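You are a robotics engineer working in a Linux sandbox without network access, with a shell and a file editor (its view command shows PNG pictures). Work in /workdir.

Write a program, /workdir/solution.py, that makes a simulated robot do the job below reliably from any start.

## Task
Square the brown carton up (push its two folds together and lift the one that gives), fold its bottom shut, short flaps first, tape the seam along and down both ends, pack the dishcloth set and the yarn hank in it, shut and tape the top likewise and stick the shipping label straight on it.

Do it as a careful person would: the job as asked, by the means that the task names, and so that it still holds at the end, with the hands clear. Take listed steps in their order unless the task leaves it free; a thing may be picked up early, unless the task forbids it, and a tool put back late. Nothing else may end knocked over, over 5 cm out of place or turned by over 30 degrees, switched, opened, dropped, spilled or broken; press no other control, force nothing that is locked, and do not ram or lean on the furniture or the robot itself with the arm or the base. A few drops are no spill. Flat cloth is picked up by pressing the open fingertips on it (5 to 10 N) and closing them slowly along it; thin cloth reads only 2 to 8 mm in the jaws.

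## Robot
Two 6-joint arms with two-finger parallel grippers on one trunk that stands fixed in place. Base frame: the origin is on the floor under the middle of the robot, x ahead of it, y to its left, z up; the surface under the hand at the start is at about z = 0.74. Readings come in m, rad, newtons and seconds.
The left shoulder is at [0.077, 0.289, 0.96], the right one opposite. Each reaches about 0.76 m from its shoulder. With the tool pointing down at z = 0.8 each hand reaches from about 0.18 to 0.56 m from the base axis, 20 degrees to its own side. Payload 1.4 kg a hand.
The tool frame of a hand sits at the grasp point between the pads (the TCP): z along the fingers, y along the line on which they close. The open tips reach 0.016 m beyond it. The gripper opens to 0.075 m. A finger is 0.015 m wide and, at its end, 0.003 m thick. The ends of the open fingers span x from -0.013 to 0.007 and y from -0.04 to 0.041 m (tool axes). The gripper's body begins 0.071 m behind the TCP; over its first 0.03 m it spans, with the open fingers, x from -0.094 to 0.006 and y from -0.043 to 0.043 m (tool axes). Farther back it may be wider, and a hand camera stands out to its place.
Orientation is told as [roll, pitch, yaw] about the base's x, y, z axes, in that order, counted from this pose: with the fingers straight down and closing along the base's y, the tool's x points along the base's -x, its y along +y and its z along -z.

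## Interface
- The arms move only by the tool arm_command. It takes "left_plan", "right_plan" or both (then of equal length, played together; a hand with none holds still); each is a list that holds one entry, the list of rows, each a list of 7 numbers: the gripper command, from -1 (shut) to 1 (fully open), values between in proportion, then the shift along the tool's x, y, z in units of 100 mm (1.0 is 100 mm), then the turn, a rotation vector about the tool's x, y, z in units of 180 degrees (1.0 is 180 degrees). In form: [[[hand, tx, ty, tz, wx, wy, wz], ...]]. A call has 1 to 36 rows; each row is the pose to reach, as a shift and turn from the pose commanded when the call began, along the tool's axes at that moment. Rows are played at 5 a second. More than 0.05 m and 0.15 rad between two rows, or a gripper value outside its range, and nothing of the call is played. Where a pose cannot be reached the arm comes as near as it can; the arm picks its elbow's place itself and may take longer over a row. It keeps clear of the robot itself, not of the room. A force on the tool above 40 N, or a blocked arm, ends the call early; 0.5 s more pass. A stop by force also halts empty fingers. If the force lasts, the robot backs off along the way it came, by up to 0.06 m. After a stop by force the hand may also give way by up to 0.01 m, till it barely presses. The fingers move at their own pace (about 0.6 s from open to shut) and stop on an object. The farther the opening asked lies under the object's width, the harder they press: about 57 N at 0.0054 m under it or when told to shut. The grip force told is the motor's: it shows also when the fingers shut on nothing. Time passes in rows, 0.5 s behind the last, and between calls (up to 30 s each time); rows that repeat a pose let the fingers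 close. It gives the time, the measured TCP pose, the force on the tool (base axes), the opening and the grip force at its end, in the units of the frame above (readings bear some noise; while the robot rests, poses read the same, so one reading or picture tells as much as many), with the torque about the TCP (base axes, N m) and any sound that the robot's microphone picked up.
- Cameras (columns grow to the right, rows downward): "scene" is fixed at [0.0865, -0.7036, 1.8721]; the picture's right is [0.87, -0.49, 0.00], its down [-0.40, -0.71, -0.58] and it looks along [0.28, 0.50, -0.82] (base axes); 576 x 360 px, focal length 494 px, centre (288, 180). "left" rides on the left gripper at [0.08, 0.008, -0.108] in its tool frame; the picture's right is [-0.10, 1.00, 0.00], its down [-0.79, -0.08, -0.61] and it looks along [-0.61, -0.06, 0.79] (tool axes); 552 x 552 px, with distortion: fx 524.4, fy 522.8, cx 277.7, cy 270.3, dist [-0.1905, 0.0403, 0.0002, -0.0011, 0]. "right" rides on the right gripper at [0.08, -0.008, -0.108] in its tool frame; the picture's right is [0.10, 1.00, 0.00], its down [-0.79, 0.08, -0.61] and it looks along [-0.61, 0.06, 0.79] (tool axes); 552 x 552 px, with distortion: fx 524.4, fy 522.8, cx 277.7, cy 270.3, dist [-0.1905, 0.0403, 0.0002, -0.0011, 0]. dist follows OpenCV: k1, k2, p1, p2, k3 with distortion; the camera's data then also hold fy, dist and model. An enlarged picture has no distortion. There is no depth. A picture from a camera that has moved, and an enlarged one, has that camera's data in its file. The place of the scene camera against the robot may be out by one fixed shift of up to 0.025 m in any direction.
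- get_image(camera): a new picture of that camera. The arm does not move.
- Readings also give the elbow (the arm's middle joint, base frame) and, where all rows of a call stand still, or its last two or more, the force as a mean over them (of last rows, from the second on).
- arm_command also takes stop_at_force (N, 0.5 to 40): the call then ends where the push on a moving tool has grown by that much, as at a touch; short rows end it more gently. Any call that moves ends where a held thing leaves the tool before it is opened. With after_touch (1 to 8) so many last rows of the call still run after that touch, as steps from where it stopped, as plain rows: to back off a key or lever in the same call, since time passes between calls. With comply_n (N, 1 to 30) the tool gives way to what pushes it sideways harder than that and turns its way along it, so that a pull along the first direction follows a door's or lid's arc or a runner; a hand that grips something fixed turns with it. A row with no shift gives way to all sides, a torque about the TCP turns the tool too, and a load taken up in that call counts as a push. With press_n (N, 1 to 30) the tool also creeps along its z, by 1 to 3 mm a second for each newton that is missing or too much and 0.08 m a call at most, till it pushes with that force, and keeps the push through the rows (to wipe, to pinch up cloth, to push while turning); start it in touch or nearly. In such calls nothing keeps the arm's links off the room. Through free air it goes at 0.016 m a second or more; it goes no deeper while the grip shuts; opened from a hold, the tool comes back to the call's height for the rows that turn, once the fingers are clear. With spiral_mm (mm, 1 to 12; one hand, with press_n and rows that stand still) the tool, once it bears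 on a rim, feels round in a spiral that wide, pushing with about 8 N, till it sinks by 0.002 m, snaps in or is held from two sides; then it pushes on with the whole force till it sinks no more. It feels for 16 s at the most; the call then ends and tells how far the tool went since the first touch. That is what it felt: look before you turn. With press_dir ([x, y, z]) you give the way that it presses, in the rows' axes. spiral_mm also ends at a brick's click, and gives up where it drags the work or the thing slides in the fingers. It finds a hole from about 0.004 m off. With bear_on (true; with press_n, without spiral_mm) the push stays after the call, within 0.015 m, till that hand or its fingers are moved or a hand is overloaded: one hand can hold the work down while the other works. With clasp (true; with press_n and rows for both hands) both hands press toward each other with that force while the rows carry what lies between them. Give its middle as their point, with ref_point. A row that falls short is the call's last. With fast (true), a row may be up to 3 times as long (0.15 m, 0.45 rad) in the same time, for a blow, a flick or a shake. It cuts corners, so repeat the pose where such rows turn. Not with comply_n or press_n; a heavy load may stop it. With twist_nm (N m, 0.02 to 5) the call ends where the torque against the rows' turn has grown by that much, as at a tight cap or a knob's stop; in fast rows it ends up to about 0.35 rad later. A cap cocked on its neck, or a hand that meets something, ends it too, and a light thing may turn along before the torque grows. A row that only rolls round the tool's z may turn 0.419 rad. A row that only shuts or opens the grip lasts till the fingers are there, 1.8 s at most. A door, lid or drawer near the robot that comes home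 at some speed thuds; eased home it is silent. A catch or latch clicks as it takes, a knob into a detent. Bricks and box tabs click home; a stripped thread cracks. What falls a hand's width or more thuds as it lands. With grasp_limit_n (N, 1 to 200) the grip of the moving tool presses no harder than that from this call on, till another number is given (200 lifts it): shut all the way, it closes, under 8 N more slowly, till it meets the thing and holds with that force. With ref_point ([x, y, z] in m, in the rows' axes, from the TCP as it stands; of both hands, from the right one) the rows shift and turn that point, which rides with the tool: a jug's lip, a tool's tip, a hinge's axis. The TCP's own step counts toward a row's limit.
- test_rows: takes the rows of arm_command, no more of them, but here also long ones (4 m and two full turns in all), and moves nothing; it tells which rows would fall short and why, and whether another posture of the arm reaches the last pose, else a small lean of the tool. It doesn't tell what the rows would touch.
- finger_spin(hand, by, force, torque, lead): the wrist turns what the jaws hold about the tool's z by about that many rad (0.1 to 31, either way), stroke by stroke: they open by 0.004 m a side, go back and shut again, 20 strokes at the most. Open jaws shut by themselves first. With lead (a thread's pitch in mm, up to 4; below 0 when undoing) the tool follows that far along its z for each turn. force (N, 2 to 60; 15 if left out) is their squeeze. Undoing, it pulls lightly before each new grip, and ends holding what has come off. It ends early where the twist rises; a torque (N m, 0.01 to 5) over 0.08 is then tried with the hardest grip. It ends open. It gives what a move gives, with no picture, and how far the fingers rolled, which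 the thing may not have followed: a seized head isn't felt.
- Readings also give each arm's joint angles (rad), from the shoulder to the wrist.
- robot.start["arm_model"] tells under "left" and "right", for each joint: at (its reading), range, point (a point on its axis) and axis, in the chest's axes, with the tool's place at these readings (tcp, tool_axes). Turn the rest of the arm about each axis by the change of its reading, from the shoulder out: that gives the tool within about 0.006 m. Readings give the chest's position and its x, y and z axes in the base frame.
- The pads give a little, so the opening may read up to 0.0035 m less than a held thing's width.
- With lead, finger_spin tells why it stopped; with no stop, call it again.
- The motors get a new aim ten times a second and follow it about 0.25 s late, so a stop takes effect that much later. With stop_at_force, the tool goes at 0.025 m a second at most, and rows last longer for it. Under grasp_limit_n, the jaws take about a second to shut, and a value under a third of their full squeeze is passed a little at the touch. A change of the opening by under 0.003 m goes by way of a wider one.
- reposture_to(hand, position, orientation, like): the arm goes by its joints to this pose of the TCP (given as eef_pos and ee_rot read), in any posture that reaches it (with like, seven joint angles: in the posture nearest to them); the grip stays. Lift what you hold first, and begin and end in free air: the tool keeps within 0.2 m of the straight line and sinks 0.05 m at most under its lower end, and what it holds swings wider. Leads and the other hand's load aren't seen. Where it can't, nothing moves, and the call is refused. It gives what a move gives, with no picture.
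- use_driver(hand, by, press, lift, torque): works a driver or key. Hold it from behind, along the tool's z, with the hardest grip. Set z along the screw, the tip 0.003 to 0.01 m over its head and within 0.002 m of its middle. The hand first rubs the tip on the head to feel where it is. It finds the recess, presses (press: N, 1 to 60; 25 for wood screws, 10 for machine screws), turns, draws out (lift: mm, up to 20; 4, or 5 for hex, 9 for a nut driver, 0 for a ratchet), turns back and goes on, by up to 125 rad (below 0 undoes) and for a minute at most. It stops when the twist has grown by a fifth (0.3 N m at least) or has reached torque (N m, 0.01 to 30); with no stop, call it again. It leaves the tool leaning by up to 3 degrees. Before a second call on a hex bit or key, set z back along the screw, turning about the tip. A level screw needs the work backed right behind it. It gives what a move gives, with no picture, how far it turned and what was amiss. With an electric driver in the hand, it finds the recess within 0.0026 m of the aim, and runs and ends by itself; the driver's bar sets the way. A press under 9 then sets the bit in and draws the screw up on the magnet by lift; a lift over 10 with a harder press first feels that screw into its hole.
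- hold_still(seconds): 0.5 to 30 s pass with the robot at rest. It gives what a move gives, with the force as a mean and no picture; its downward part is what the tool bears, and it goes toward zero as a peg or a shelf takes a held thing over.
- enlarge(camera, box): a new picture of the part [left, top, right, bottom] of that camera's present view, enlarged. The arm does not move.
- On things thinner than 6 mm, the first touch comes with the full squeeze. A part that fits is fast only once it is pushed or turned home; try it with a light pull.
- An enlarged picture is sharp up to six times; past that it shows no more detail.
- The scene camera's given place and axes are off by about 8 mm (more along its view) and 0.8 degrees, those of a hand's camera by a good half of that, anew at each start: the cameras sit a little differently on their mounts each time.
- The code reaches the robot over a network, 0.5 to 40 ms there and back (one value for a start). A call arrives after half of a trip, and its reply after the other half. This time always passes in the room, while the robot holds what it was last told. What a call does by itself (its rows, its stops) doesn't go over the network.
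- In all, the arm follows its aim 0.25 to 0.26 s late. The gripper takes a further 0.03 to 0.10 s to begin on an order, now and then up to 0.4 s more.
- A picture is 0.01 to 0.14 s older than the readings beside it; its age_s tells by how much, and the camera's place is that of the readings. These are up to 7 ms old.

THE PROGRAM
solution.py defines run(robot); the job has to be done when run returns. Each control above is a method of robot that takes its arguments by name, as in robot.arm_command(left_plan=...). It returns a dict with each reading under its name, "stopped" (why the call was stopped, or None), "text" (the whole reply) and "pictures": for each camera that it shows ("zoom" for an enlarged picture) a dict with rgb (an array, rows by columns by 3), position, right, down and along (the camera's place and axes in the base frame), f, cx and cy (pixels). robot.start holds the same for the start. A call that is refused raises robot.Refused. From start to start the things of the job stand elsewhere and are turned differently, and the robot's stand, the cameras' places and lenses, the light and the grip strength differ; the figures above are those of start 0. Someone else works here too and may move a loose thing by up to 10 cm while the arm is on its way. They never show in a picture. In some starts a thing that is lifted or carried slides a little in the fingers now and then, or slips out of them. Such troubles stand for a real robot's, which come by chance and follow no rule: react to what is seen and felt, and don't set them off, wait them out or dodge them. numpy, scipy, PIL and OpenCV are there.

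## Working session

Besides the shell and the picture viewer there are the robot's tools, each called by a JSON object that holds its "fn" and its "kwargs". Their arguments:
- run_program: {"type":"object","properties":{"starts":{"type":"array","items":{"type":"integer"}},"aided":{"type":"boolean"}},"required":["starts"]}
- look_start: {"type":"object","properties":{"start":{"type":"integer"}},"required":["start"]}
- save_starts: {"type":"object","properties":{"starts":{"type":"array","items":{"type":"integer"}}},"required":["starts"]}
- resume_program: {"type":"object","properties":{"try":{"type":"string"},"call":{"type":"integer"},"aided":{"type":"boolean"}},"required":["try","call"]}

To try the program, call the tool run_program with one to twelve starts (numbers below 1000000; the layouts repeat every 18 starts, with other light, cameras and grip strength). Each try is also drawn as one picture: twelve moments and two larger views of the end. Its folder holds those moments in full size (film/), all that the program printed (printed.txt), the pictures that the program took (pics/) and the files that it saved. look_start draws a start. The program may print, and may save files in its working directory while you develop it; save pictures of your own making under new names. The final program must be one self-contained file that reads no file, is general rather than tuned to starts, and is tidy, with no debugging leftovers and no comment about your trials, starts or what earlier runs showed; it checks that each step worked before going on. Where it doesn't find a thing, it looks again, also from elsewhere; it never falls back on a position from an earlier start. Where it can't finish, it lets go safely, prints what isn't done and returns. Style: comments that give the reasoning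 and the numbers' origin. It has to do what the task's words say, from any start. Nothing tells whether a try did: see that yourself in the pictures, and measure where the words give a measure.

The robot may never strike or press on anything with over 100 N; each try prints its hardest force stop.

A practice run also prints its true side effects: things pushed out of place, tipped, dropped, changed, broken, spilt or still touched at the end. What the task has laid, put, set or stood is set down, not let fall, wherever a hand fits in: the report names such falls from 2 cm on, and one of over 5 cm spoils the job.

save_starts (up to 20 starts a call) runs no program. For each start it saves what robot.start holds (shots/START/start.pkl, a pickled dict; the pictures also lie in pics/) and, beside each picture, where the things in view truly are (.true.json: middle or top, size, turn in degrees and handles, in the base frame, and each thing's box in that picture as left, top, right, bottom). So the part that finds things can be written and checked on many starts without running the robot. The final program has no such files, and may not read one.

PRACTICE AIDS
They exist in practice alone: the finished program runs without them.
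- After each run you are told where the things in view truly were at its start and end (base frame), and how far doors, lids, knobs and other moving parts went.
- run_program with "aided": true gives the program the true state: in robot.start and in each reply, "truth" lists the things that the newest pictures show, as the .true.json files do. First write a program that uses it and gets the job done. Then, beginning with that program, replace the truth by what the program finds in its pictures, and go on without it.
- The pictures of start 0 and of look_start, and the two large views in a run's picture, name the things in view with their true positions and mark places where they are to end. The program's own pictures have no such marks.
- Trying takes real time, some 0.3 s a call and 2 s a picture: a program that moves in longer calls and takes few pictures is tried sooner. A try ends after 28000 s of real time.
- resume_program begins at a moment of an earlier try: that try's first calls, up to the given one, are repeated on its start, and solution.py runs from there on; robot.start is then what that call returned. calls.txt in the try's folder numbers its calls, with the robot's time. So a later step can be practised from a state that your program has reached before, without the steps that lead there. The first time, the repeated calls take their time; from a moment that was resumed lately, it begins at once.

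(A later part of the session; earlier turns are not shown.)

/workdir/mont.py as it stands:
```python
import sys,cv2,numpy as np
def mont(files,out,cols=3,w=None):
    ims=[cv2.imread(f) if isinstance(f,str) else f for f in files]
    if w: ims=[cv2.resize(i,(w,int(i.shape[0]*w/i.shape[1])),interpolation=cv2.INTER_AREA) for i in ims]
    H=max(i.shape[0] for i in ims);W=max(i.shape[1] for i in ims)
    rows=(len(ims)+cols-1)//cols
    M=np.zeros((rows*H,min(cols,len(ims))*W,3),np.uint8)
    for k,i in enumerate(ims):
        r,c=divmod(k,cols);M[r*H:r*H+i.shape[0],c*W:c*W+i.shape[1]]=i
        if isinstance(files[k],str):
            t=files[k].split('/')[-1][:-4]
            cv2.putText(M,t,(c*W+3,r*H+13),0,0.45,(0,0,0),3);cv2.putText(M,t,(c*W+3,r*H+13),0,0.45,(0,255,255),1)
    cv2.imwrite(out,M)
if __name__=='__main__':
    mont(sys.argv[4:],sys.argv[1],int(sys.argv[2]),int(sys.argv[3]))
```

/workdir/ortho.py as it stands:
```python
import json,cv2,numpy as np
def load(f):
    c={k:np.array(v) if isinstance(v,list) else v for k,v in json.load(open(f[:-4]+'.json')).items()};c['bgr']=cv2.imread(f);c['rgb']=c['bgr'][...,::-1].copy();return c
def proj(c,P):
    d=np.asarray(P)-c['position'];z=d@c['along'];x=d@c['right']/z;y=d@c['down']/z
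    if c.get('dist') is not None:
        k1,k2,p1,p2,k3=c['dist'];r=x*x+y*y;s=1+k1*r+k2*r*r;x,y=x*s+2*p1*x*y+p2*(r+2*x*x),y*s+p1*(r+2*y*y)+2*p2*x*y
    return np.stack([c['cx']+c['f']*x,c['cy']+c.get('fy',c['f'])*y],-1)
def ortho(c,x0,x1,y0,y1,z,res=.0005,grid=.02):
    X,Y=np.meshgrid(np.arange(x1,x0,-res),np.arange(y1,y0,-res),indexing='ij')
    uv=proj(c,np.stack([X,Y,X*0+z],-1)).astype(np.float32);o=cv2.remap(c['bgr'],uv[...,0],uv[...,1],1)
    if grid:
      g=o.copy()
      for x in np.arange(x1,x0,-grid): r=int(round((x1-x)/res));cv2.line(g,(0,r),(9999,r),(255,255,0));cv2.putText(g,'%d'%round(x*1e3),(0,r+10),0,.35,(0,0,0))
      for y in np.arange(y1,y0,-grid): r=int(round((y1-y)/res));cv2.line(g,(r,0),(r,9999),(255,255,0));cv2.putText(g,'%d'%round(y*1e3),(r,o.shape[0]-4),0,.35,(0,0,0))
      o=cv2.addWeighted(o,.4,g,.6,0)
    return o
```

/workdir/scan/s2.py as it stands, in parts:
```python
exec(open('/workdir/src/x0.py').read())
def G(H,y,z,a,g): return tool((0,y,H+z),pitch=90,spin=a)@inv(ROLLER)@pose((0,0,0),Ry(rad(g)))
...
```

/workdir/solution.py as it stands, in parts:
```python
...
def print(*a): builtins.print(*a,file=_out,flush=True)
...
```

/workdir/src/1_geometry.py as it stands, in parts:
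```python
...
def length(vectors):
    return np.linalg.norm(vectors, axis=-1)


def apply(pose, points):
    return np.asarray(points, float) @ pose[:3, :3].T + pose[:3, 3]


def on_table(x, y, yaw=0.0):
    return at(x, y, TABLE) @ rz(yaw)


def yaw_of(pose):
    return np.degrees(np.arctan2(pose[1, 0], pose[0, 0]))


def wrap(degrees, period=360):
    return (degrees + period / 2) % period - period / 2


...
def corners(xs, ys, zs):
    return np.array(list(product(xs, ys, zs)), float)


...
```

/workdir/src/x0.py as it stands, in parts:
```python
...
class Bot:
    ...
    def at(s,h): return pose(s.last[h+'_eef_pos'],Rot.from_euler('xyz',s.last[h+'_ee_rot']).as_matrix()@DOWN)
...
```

```bash
cd /workdir && python3 - <<'E'
import json
for t in json.load(open('shots/4/pics/000_scene.true.json'))['things']:
    if 'gun' in t['name'] or 'leaf' in t['name'] or 'card' in t['name']: print(t)
E
cat > src/3_things.py <<'E'
# ---------------------------------------------------------------- the things

# The carton, as measured. Its frame lies on the table under the middle of its
# walls, with y along its length and pointing to the left.
LONG, BROAD, FLAP = 0.22, 0.15, 0.075
END = 0.1135  # from the middle to an end wall's outer face
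HINGE = 0.0765  # from the middle to a long flap's hinge
DEEP = 0.101  # a long wall, from hinge to hinge
TUBE = DEEP / 2 + FLAP  # half of the carton with all of its flaps straight
TOP_UP, BOTTOM_UP = 0.103, 0.178  # the height of the face that is being shut
TAPE = 0.024  # half of the tape's width


def tube(angle):
    """The carton on its side, its end walls at an angle to the table: 0 is
    flat, 90 square. Like every shape here, a list of convex parts."""
    lower = corners((-TUBE, TUBE), (-END + 0.001, END - 0.001), (0.002,))
    rise = BROAD * apply(rx(-angle), (0, -1, 0)) + (0, 0, 0.004)
    walls = [(0, 1, 2, 3), (4, 5, 6, 7), (0, 2, 4, 6), (1, 3, 5, 7)]
    return list(np.vstack([lower, lower + rise])[np.array(walls)])


def lying_shut():
    """The square carton on its side, with its far flaps shut."""
    parts = [np.minimum(wall, (DEEP / 2 + 0.003, 1, 1)) for wall in tube(90)]
    return parts + [corners((DEEP / 2,), (-END, END), (0, 2 * HINGE))]


def standing(height, short=0.0, near=0.0, far=0.0):
    """The standing carton with its upper flaps folded in by these angles."""
    parts = []
    for way, angle in ((-1, near), (1, far)):
        parts += [
            corners((way * (HINGE + 0.001),), (-END, END), (0, height)),
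            corners((-HINGE, HINGE), (way * END,), (0, height)),
            apply(at(way * HINGE, 0, height) @ ry(-way * angle),
                  corners((0,), (-LONG / 2, LONG / 2), (0, FLAP))),
            apply(at(0, way * END, height - 0.004) @ rx(way * short),
                  corners((-BROAD / 2, BROAD / 2), (0,), (0, FLAP)))]
    return parts


def drum(x, y, radius, heights):
    angles = np.linspace(0, 2 * np.pi, 20, endpoint=False)
    return np.array([(x + radius * np.cos(a), y + radius * np.sin(a), z)
                     for a in angles for z in heights])


@dataclass(eq=False)
class Thing:
    """Something that lies on the table, in a frame on the table."""
    name: str
    hand: str  # the hand on whose side it is kept
    low: tuple  # two corners of a box round it
    high: tuple
    looks: tuple  # (colour, shape) pairs; the first one places it exactly
    symmetry: int = 360  # the turn after which it looks the same


FLAT = Thing("carton", LEFT, (-TUBE, -0.264, 0), (TUBE, 0.112, 0.013),
             (("board", [np.vstack(tube(2))]),))
CLOTHS = Thing("dishcloth set", LEFT, (-0.095, -0.0275, 0), (0.095, 0.0275, 0.05),
               (("mint", [corners((-0.095, 0.095), (-0.0275, 0.0275), (0, 0.05))]),),
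               180)
YARN = Thing("yarn hank", LEFT, (-0.094, -0.026, 0), (0.094, 0.026, 0.052),
             (("purple", [apply(at(z=0.026) @ ry(90), drum(0, 0, 0.022, ends))
                          for ends in ((-0.085, -0.022), (0.022, 0.085))]),), 180)
# The gun lies on its side plate; x runs from the handle's middle to the nose.
ROLLER, ROLLER_RADIUS = (0.235, -0.0335, 0.029), 0.012
ROLL, ROLL_RADIUS = (0.13, 0.0255, 0.029), 0.054
GUN = Thing("tape gun", RIGHT, (-0.06, -0.046, 0), (0.247, 0.08, 0.058),
            (("red", [corners((-0.06, 0.06), (-0.011, 0.011), (0.006, 0.036))]),
             ("red", [drum(*ROLL[:2], 0.036, (0.055,))])))
# The label's x runs from its free edge into the feeder, whose dark top shows
# on its other three sides.
LABEL_LONG, LABEL_BROAD, LABEL_HIGH = 0.057, 0.038, 0.075
LABEL = Thing("label", RIGHT, (-0.036, -0.061, 0), (0.086, 0.061, LABEL_HIGH),
              (("white", [corners((-LABEL_LONG, LABEL_LONG),
                                  (-LABEL_BROAD, LABEL_BROAD), (LABEL_HIGH,))]),
               ("black", [corners(xs, ys, (LABEL_HIGH,)) for xs, ys in (
                   ((-0.025, 0.08), (0.043, 0.056)),
                   ((-0.025, 0.08), (-0.056, -0.043)),
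                   ((0.062, 0.08), (-0.05, 0.05)))])))


E
cat > src/4_sight.py <<'E'
# --------------------------------------------------------------------- sight

def above(values, level, blur=0.03):
    """0 well below a level, 1 well above it."""
    return np.clip(0.5 + (values - level) / (2 * blur), 0, 1)


def disc(radius):
    size = 2 * max(int(round(radius)), 1) + 1
    return cv2.getStructuringElement(cv2.MORPH_ELLIPSE, (size, size))


def paint(size, outlines):
    """A mask of the convex hulls of these sets of pixel positions."""
    mask = np.zeros(size, np.uint8)
    for pixels in outlines:
        hull = cv2.convexHull(np.int32(16 * np.clip(pixels, -9999, 9999)))
        cv2.fillConvexPoly(mask, hull, 1, shift=4)
    return mask


class View:
    """One picture. Colours are logarithms of channel ratios, counted from
    the green table's: that takes out the exposure and the colour cast."""

    def __init__(self, picture, offset, tint):
        rgb = picture["rgb"]
        self.size = rgb.shape[:2]
        self.origin = picture["position"] + offset
        self.axes = np.array([picture[k] for k in ("right", "down", "along")])
        self.focal = picture["f"]
        self.centre = np.array([picture["cx"], picture["cy"]])
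        if "dist" in picture:
            lens = np.diag([self.focal, picture["fy"], 1.0])
            lens[:2, 2] = self.centre
            rgb = cv2.undistort(rgb, lens, np.array(picture["dist"], float))
        rgb = cv2.GaussianBlur(rgb.astype(np.float32), (0, 0), 1)
        r, g, b = np.moveaxis(np.log(rgb + 4), -1, 0)
        tones = np.stack([r - g, g - b, g], -1)
        green = (r - g < 0.05) & (abs(2 * g - r - b - 0.25) < 0.11) & (g > 4.2)
        enough = tint is None or green.mean() > 0.08
        self.tint = np.median(tones[green], 0) if enough else tint
        self.red, self.yellow, self.light = np.moveaxis(tones - self.tint, -1, 0)
        self.open = np.ones(self.size, np.float32)  # 0 where something hides it

    def pixels(self, points):
        local = (points - self.origin) @ self.axes.T
        depth = np.maximum(local[..., 2:], 0.02)
        return self.centre + self.focal * local[..., :2] / depth

    def ray(self, pixel):
        ray = np.append((pixel - self.centre) / self.focal, 1) @ self.axes
        return ray / length(ray)

    def scale(self, point):
        """Pixels to the metre at a point."""
        return self.focal / max((point - self.origin) @ self.axes[2], 0.02)

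    def hide(self, balls):
        for ball in balls:
            place = np.clip(self.pixels(ball[:3]), -9999, 9999)
            radius = (ball[3] + 0.012) * self.scale(ball[:3])
            cv2.circle(self.open, tuple(map(int, place)), int(radius), 0, -1)

    def colour(self, name):
        """How much each pixel has of a colour. Each level lies half way
        between that colour and its nearest neighbour in the scene."""
        red, yellow, light = self.red, self.yellow, self.light
        green = yellow - red  # shade and the light's warmth leave this alone
        grey = above(-green, 0.08) * above(-red, -0.24) * above(yellow, -0.42)
        if name == "table":
            return above(-abs(green), -0.1) * above(-red, -0.15) * above(light, -1.2)
        if name == "board":
            return (above(red + yellow, 0.32, 0.06) * above(red, 0.15)
                    * above(green, -0.3))
        if name == "tape":
            return above(red, 0.25) * above(yellow - 0.6 * red, 0.27)
        if name == "red":
            return above(-green, 0.5, 0.1) * above(red + yellow, 0.25)
        if name == "purple":
            return above(-yellow, 0.36, 0.06) * above(red, 0.16)
        if name == "black":
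            return grey * above(-light, 0.25, 0.1)
        if name == "white":
            found = grey * above(light, 0.0, 0.1)
        else:
            # The dishcloth box is a bluer green than the table, and has
            # lime, blue and orange wheels on it.
            mint = above(-yellow, 0.04, 0.02) * above(-red, -0.025, 0.02)
            wheels = np.maximum(above(green, 0.16) * above(-red, -0.1),
                                above(-red, 0.14))
            found = np.maximum(mint * above(green, -0.13), wheels)
            found = found * above(light, -0.7, 0.1)
        # Print is closed over: its strokes and gaps are under 8 mm wide.
        depth = (TABLE - self.origin[2]) / min(self.axes[2, 2], -0.5)
        return cv2.morphologyEx(found, cv2.MORPH_CLOSE,
                                disc(min(0.004 * self.focal / depth, 12)))

    def sample(self, image, points, unseen=0.0):
        """An image's values where a grid of points is seen."""
        image = np.float32(image * self.open + unseen * (1 - self.open))
        return cv2.remap(image, np.float32(self.pixels(points)), None,
                         cv2.INTER_LINEAR, borderValue=unseen)

    def outline(self, frame, shape):
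        return paint(self.size, [self.pixels(apply(frame, p)) for p in shape])

    def judge(self, frame, shape, image):
        """The share of a shape that can be seen, and the share of that which
        has the colour."""
        pixels = [self.pixels(apply(frame, part)) for part in shape]
        whole = paint((600, 600), [p / 4 + 230 for p in pixels]).sum() * 16.0
        seen = paint(self.size, pixels) * self.open
        return seen.sum() / max(whole, 1), (seen * image).sum() / max(seen.sum(), 1)

    def fit(self, frame, shape_of, image, angles=(), stride=0.01):
        """Shift and turn a frame on the table, and change the shape's angles,
        till the shape covers the most of a colour and the least else. Nearly
        black pixels (fingers, deep shade) count neither way."""
        worth = (image - (1 - image) * above(self.light, -0.9, 0.2)) * self.open
        worth = np.float32(worth).ravel()

        def unpack(x):
            moved = frame @ at(*x[:2] * stride) @ rz(400 * stride * x[2])
            return moved, np.add(angles, 10 * x[3:])

        def cost(x):
            moved, bent = unpack(x)
            return -worth @ self.outline(moved, shape_of(*bent)).ravel()

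        x = np.zeros(3 + len(angles))
        for size in (1.5, -1.0, 0.4):
            simplex = x + size * np.eye(len(x) + 1, len(x))
            x = minimize(cost, x, method="Nelder-Mead", options={
                "initial_simplex": simplex, "xatol": 0.03, "fatol": 1e9}).x
        return unpack(x)

    def search(self, thing, middle, reach):
        """The best place for a thing within a reach of a point: its colours
        are mapped as from above, and its plan is tried at every turn."""
        cell = 0.004
        half = int(max(length(thing.low[:2]), length(thing.high[:2])) / cell) + 5
        steps = cell * np.arange(-half - int(reach / cell), half + int(reach / cell) + 1)
        maps = []
        for name, shape in thing.looks:
            height = TABLE + np.vstack(shape)[:, 2].mean()
            grid = np.stack(np.broadcast_arrays(
                middle[0] + steps, middle[1] + steps[:, None], height), -1)
            maps.append(self.sample(self.colour(name), grid, unseen=0.2))
        best = -np.inf, None
        for yaw in range(0, thing.symmetry, 8):
            score = 0
            for plan, (_, shape) in zip(maps, thing.looks):
                inner = paint((2 * half + 1,) * 2, [
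                    half + apply(rz(yaw), part)[:, :2] / cell for part in shape])
                rim = cv2.dilate(inner, disc(5)) - cv2.dilate(inner, disc(1))
                stencil = np.float32(inner / inner.sum() - 0.6 * rim / rim.sum())
                score = score + cv2.matchTemplate(plan, stencil, cv2.TM_CCORR)
            _, top, _, (i, j) = cv2.minMaxLoc(score)
            if top > best[0]:
                best = top, on_table(middle[0] + steps[i + half],
                                     middle[1] + steps[j + half], yaw)
        return best[1]

    def find(self, thing, middle, reach, least_seen=0.3):
        """A thing's frame, or None if it does not show near a point."""
        name, shape = thing.looks[0]
        image = self.colour(name)
        frame = self.search(thing, middle, reach)
        frame, _ = self.fit(frame, lambda: shape, image, stride=0.005)
        verdicts = [self.judge(frame, shape, self.colour(name))
                    for name, shape in thing.looks]
        wrong = any(seen > 0.2 and match < 0.55 for seen, match in verdicts)
        return None if wrong or verdicts[0][0] < least_seen else frame


E
cat > lib.py <<'E'
"""dev: import the program's parts"""
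import glob,json,pickle,os,sys
os.chdir('/workdir')
exec(''.join(open(f).read() for f in sorted(glob.glob('src/[0-9]_*.py'))))
from ortho import load
from mont import mont
np.set_printoptions(precision=3,suppress=True,linewidth=200)
def view(f,off=0,tint=None):
    p=load(f);v=View(p,np.zeros(3)+off,tint);v.bgr=p['bgr']
    if 'dist' in p:
        K=np.diag([p['f'],p['fy'],1.]);K[:2,2]=v.centre;v.bgr=cv2.undistort(v.bgr,K,p['dist'])
    return v
def draw(v,frame,shape,col=(0,255,255)):
    for p in shape: cv2.polylines(v.bgr,[cv2.convexHull(np.int32(np.clip(v.pixels(apply(frame,p)),-9999,9999)))],True,col,1)
def xy(f): return None if f is None else (round(float(f[0,3]),3),round(float(f[1,3]),3),round(float(yaw_of(f)),1))
def truth0(n):
    T={}
    for k in('scene','left','right'):
        for t in json.load(open(f'shots/{n}/pics/000_{k}.true.json'))['things']:T[t['name']]=t
    return T
def true_frame(T,thing):
    k={'carton':'brown carton','tape gun':'red tape gun','label':'shipping label'}.get(thing.name,thing.name)
    if k not in T: return None
    t=T[k]
    if thing.name=='tape gun': return on_table(*t['handles'][0][:2],t['yaw'])
    return on_table(*t['centre'][:2],t['yaw']+(90 if thing.name in('carton','label') else 0))
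E
cat > /tmp/t1.py <<'E'
import sys;sys.path.insert(0,'/workdir')
from lib import *
import time
ims=[]
for n in (0,2,10,13,14):
    L=pickle.load(open(f'runs/037_start{n}/log.pkl','rb'));T={}
    for k,r,c in L[:20]:
        for t in r.get('truth') or []: T[t['name']]=t
    fs=sorted(glob.glob(f'runs/037_start{n}/pics/0*.png'))
    for f in fs[3:14]+fs[17:19]:
        v=view(f);s=''
        for th in (FLAT,CLOTHS,YARN,GUN,LABEL):
            t0=time.time();F=v.find(th,(.45,0),.6);G=true_frame(T,th)
            seen=v.judge(G,th.looks[0][1],v.open)[0]
            if F is not None:
                D=inverse(G)@F
                if th is FLAT and abs(yaw_of(D))>90: D=D@at(0,-.15)@rz(180)
                s+=f' {th.name[:4]}({D[0,3]*1e3:.0f},{D[1,3]*1e3:.0f},{wrap(yaw_of(D),th.symmetry):.0f})';draw(v,F,th.looks[0][1])
            elif seen>.5: s+=f' {th.name[:4]} MISS'
        print(n,f[-13:-4],s);ims.append(v.bgr)
print(time.time()-t0)
pickle.dump(ims,open('/tmp/ims.pkl','wb'))
E
time python3 /tmp/t1.py
```

```text
{'name': 'red tape gun', 'centre': [0.397, -0.284, 0.769], 'size': [0.307, 0.125, 0.058], 'yaw': -80.0, 'tilt': 0, 'foot_top_z': [0.74, 0.798], 'handles': [[0.364, -0.195, 0.769]], 'box': [323, 73, 362, 130]}
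0 002_scene  cart(6,47,1) dish(-45,-12,-2) yarn(-52,5,1) tape(-37,3,1) labe(-2,42,-1)
0 /003_zoom  cart(5,43,0) dish(-47,-10,-3) labe(-1,41,-0)
0 /004_zoom  dish(-46,-14,-1) yarn(-49,3,-1)
0 /005_zoom  dish(-48,-14,-0) yarn(-48,3,-1)
0 /006_zoom  labe(-1,40,-1)
0 008_right  dish(882,93,41) tape MISS
0 /009_left 
0 011_right  cart(-6,-19,1) tape(26,2,-1) labe MISS
0 /012_left  dish(28,2,12) yarn(-8,-17,-8) labe(303,521,-29)
0 014_right  cart(6,-17,1) yarn(7,3,11) labe(268,22,81)
0 /015_left  cart(-1,9,-2) dish MISS yarn MISS
0 025_right  tape(20,1,-1)
0 027_right  tape(11,-0,179)
2 002_scene  cart(-7,8,2) dish(-20,-25,6) yarn(-17,-4,-0) tape(1,-6,-1) labe(-1,-5,-0)
2 /003_zoom  cart(-5,3,1) dish(-50,-59,22) yarn(-24,-3,0)
2 /004_zoom  dish(-12,-18,2) yarn(-4,-3,0)
2 /005_zoom  yarn(-11,-3,-0)
2 /006_zoom  labe(-1,-6,0)
2 008_right  cart(-342,-892,-17)
2 /009_left  dish(-9,-6,11)
2 011_right  labe MISS
2 /012_left  dish(6,7,7) yarn MISS labe(270,489,-24)
2 015_right  cart(-7,-9,1) labe MISS
2 /016_left  cart(27,-23,6) dish(-421,369,-34) yarn(-15,18,6)
2 025_right  tape(21,-6,0)
2 028_right  tape(5,-4,-180)
10 002_scene  cart(28,5,0) dish(5,31,0) yarn(-7,33,0) tape(19,27,-0) labe MISS
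10 /003_zoom  cart(27,6,-0) tape(10,26,-0) labe(223,374,-22)
10 /004_zoom  dish(1,30,-1) yarn(109,40,6)
10 /005_zoom  dish(1,29,0) yarn(-6,30,-0)
10 /006_zoom  labe(29,-1,0)
10 008_right  dish(865,-359,70) tape(6,7,1) labe(6,3,-179)
10 /009_left  yarn(-21,-22,13)
10 011_right  cart(3,7,0) dish(879,-182,46) tape(8,11,-0) labe MISS
10 /012_left  dish(26,-5,3) yarn MISS labe(164,703,-13)
10 014_right  cart(1,9,1) tape(2,9,1)
10 /015_left  cart(-5,30,-3) dish(-28,-1,4) yarn(-34,-17,2) labe(191,743,-6)
10 025_right  tape(-2,4,2)
10 027_right  tape(-3,3,2)
13 002_scene  cart(-12,-19,2) dish(36,-3,1) yarn(27,-3,1) tape(34,5,1) labe(4,-22,1)
13 /003_zoom  cart(-14,-24,2) dish(35,-2,1)
13 /004_zoom  dish(37,-2,1)
13 /005_zoom  yarn(28,-2,1)
13 /006_zoom  tape(26,6,-0) labe(4,-22,1)
13 008_right 
13 /009_left  dish(78,-9,20) labe(-28,788,8)
13 011_right  tape MISS labe(57,110,-79)
13 /012_left  dish MISS yarn MISS
13 015_right  cart(26,0,-3) yarn(-42,50,-8) tape(17,4,-7) labe(-8,-16,-3)
13 /016_left  cart(-32,28,-2) yarn(8,-55,-4) tape(-49,-78,5) labe(25,627,-18)
13 025_right  cart(104,2,0) tape(5,3,-3)
13 028_right  tape(12,0,177)
14 002_scene  cart(-6,8,-1) dish(-8,-1,-5) yarn(7,11,-2) tape(-7,-8,-0) labe(-11,1,-0)
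14 /003_zoom  cart(-7,6,-0) dish(-14,9,-10) yarn(12,8,-3) labe(-12,0,0)
14 /004_zoom  dish(-7,-9,0) labe(-521,377,110)
14 /005_zoom  yarn(5,11,-1)
14 /006_zoom  cart(-7,7,-0) labe(-10,0,1)
14 008_right 
14 /009_left  dish(3,15,3)
14 011_right  labe(15,-5,1)
14 /012_left  dish(-13,15,3) yarn(37,-2,1)
14 015_right  cart(19,3,-0) labe(13,9,-0)
14 /016_left  cart(32,-1,4) yarn(35,-18,2)
14 025_right  tape(-3,5,0)
14 027_right  tape(-3,2,-0)
0.3252556324005127
real	0m54.361s
user	0m53.548s
sys	0m1.324s
```

```bash
cd /workdir && rm -f v/a.png; cat > feat.py <<'E'
"""dev: feat.py colour file [colour] file ... -> v/a.png"""
from lib import *
out=[]
for a in sys.argv[1:]:
    if '.' not in a: name=a;continue
    v=view(a);F=cv2.cvtColor(np.uint8(v.colour(name)*255),8);r=lambda x:cv2.resize(x,(250,200),interpolation=3)
    out.append(np.hstack([r(v.bgr),r(F)]))
mont(out,'v/a.png',3)
E
R=runs/037_start; python3 feat.py mint ${R}2/pics/003_zoom.png ${R}2/pics/004_zoom.png ${R}2/pics/012_left.png ${R}0/pics/012_left.png ${R}14/pics/003_zoom.png shots/0/pics/000_left.png ${R}13/pics/009_left.png white ${R}10/pics/002_scene.png ${R}2/pics/015_right.png runs/038_start13/pics/027_right.png black ${R}10/pics/002_scene.png runs/038_start13/pics/027_right.png table ${R}10/pics/002_scene.png ${R}14/pics/002_scene.png ${R}2/pics/002_scene.png board ${R}14/pics/002_scene.png runs/031_start4/pics/093_zoom.png tape runs/035_start4/pics/168_zoom.png
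```

```text
(no output)
```

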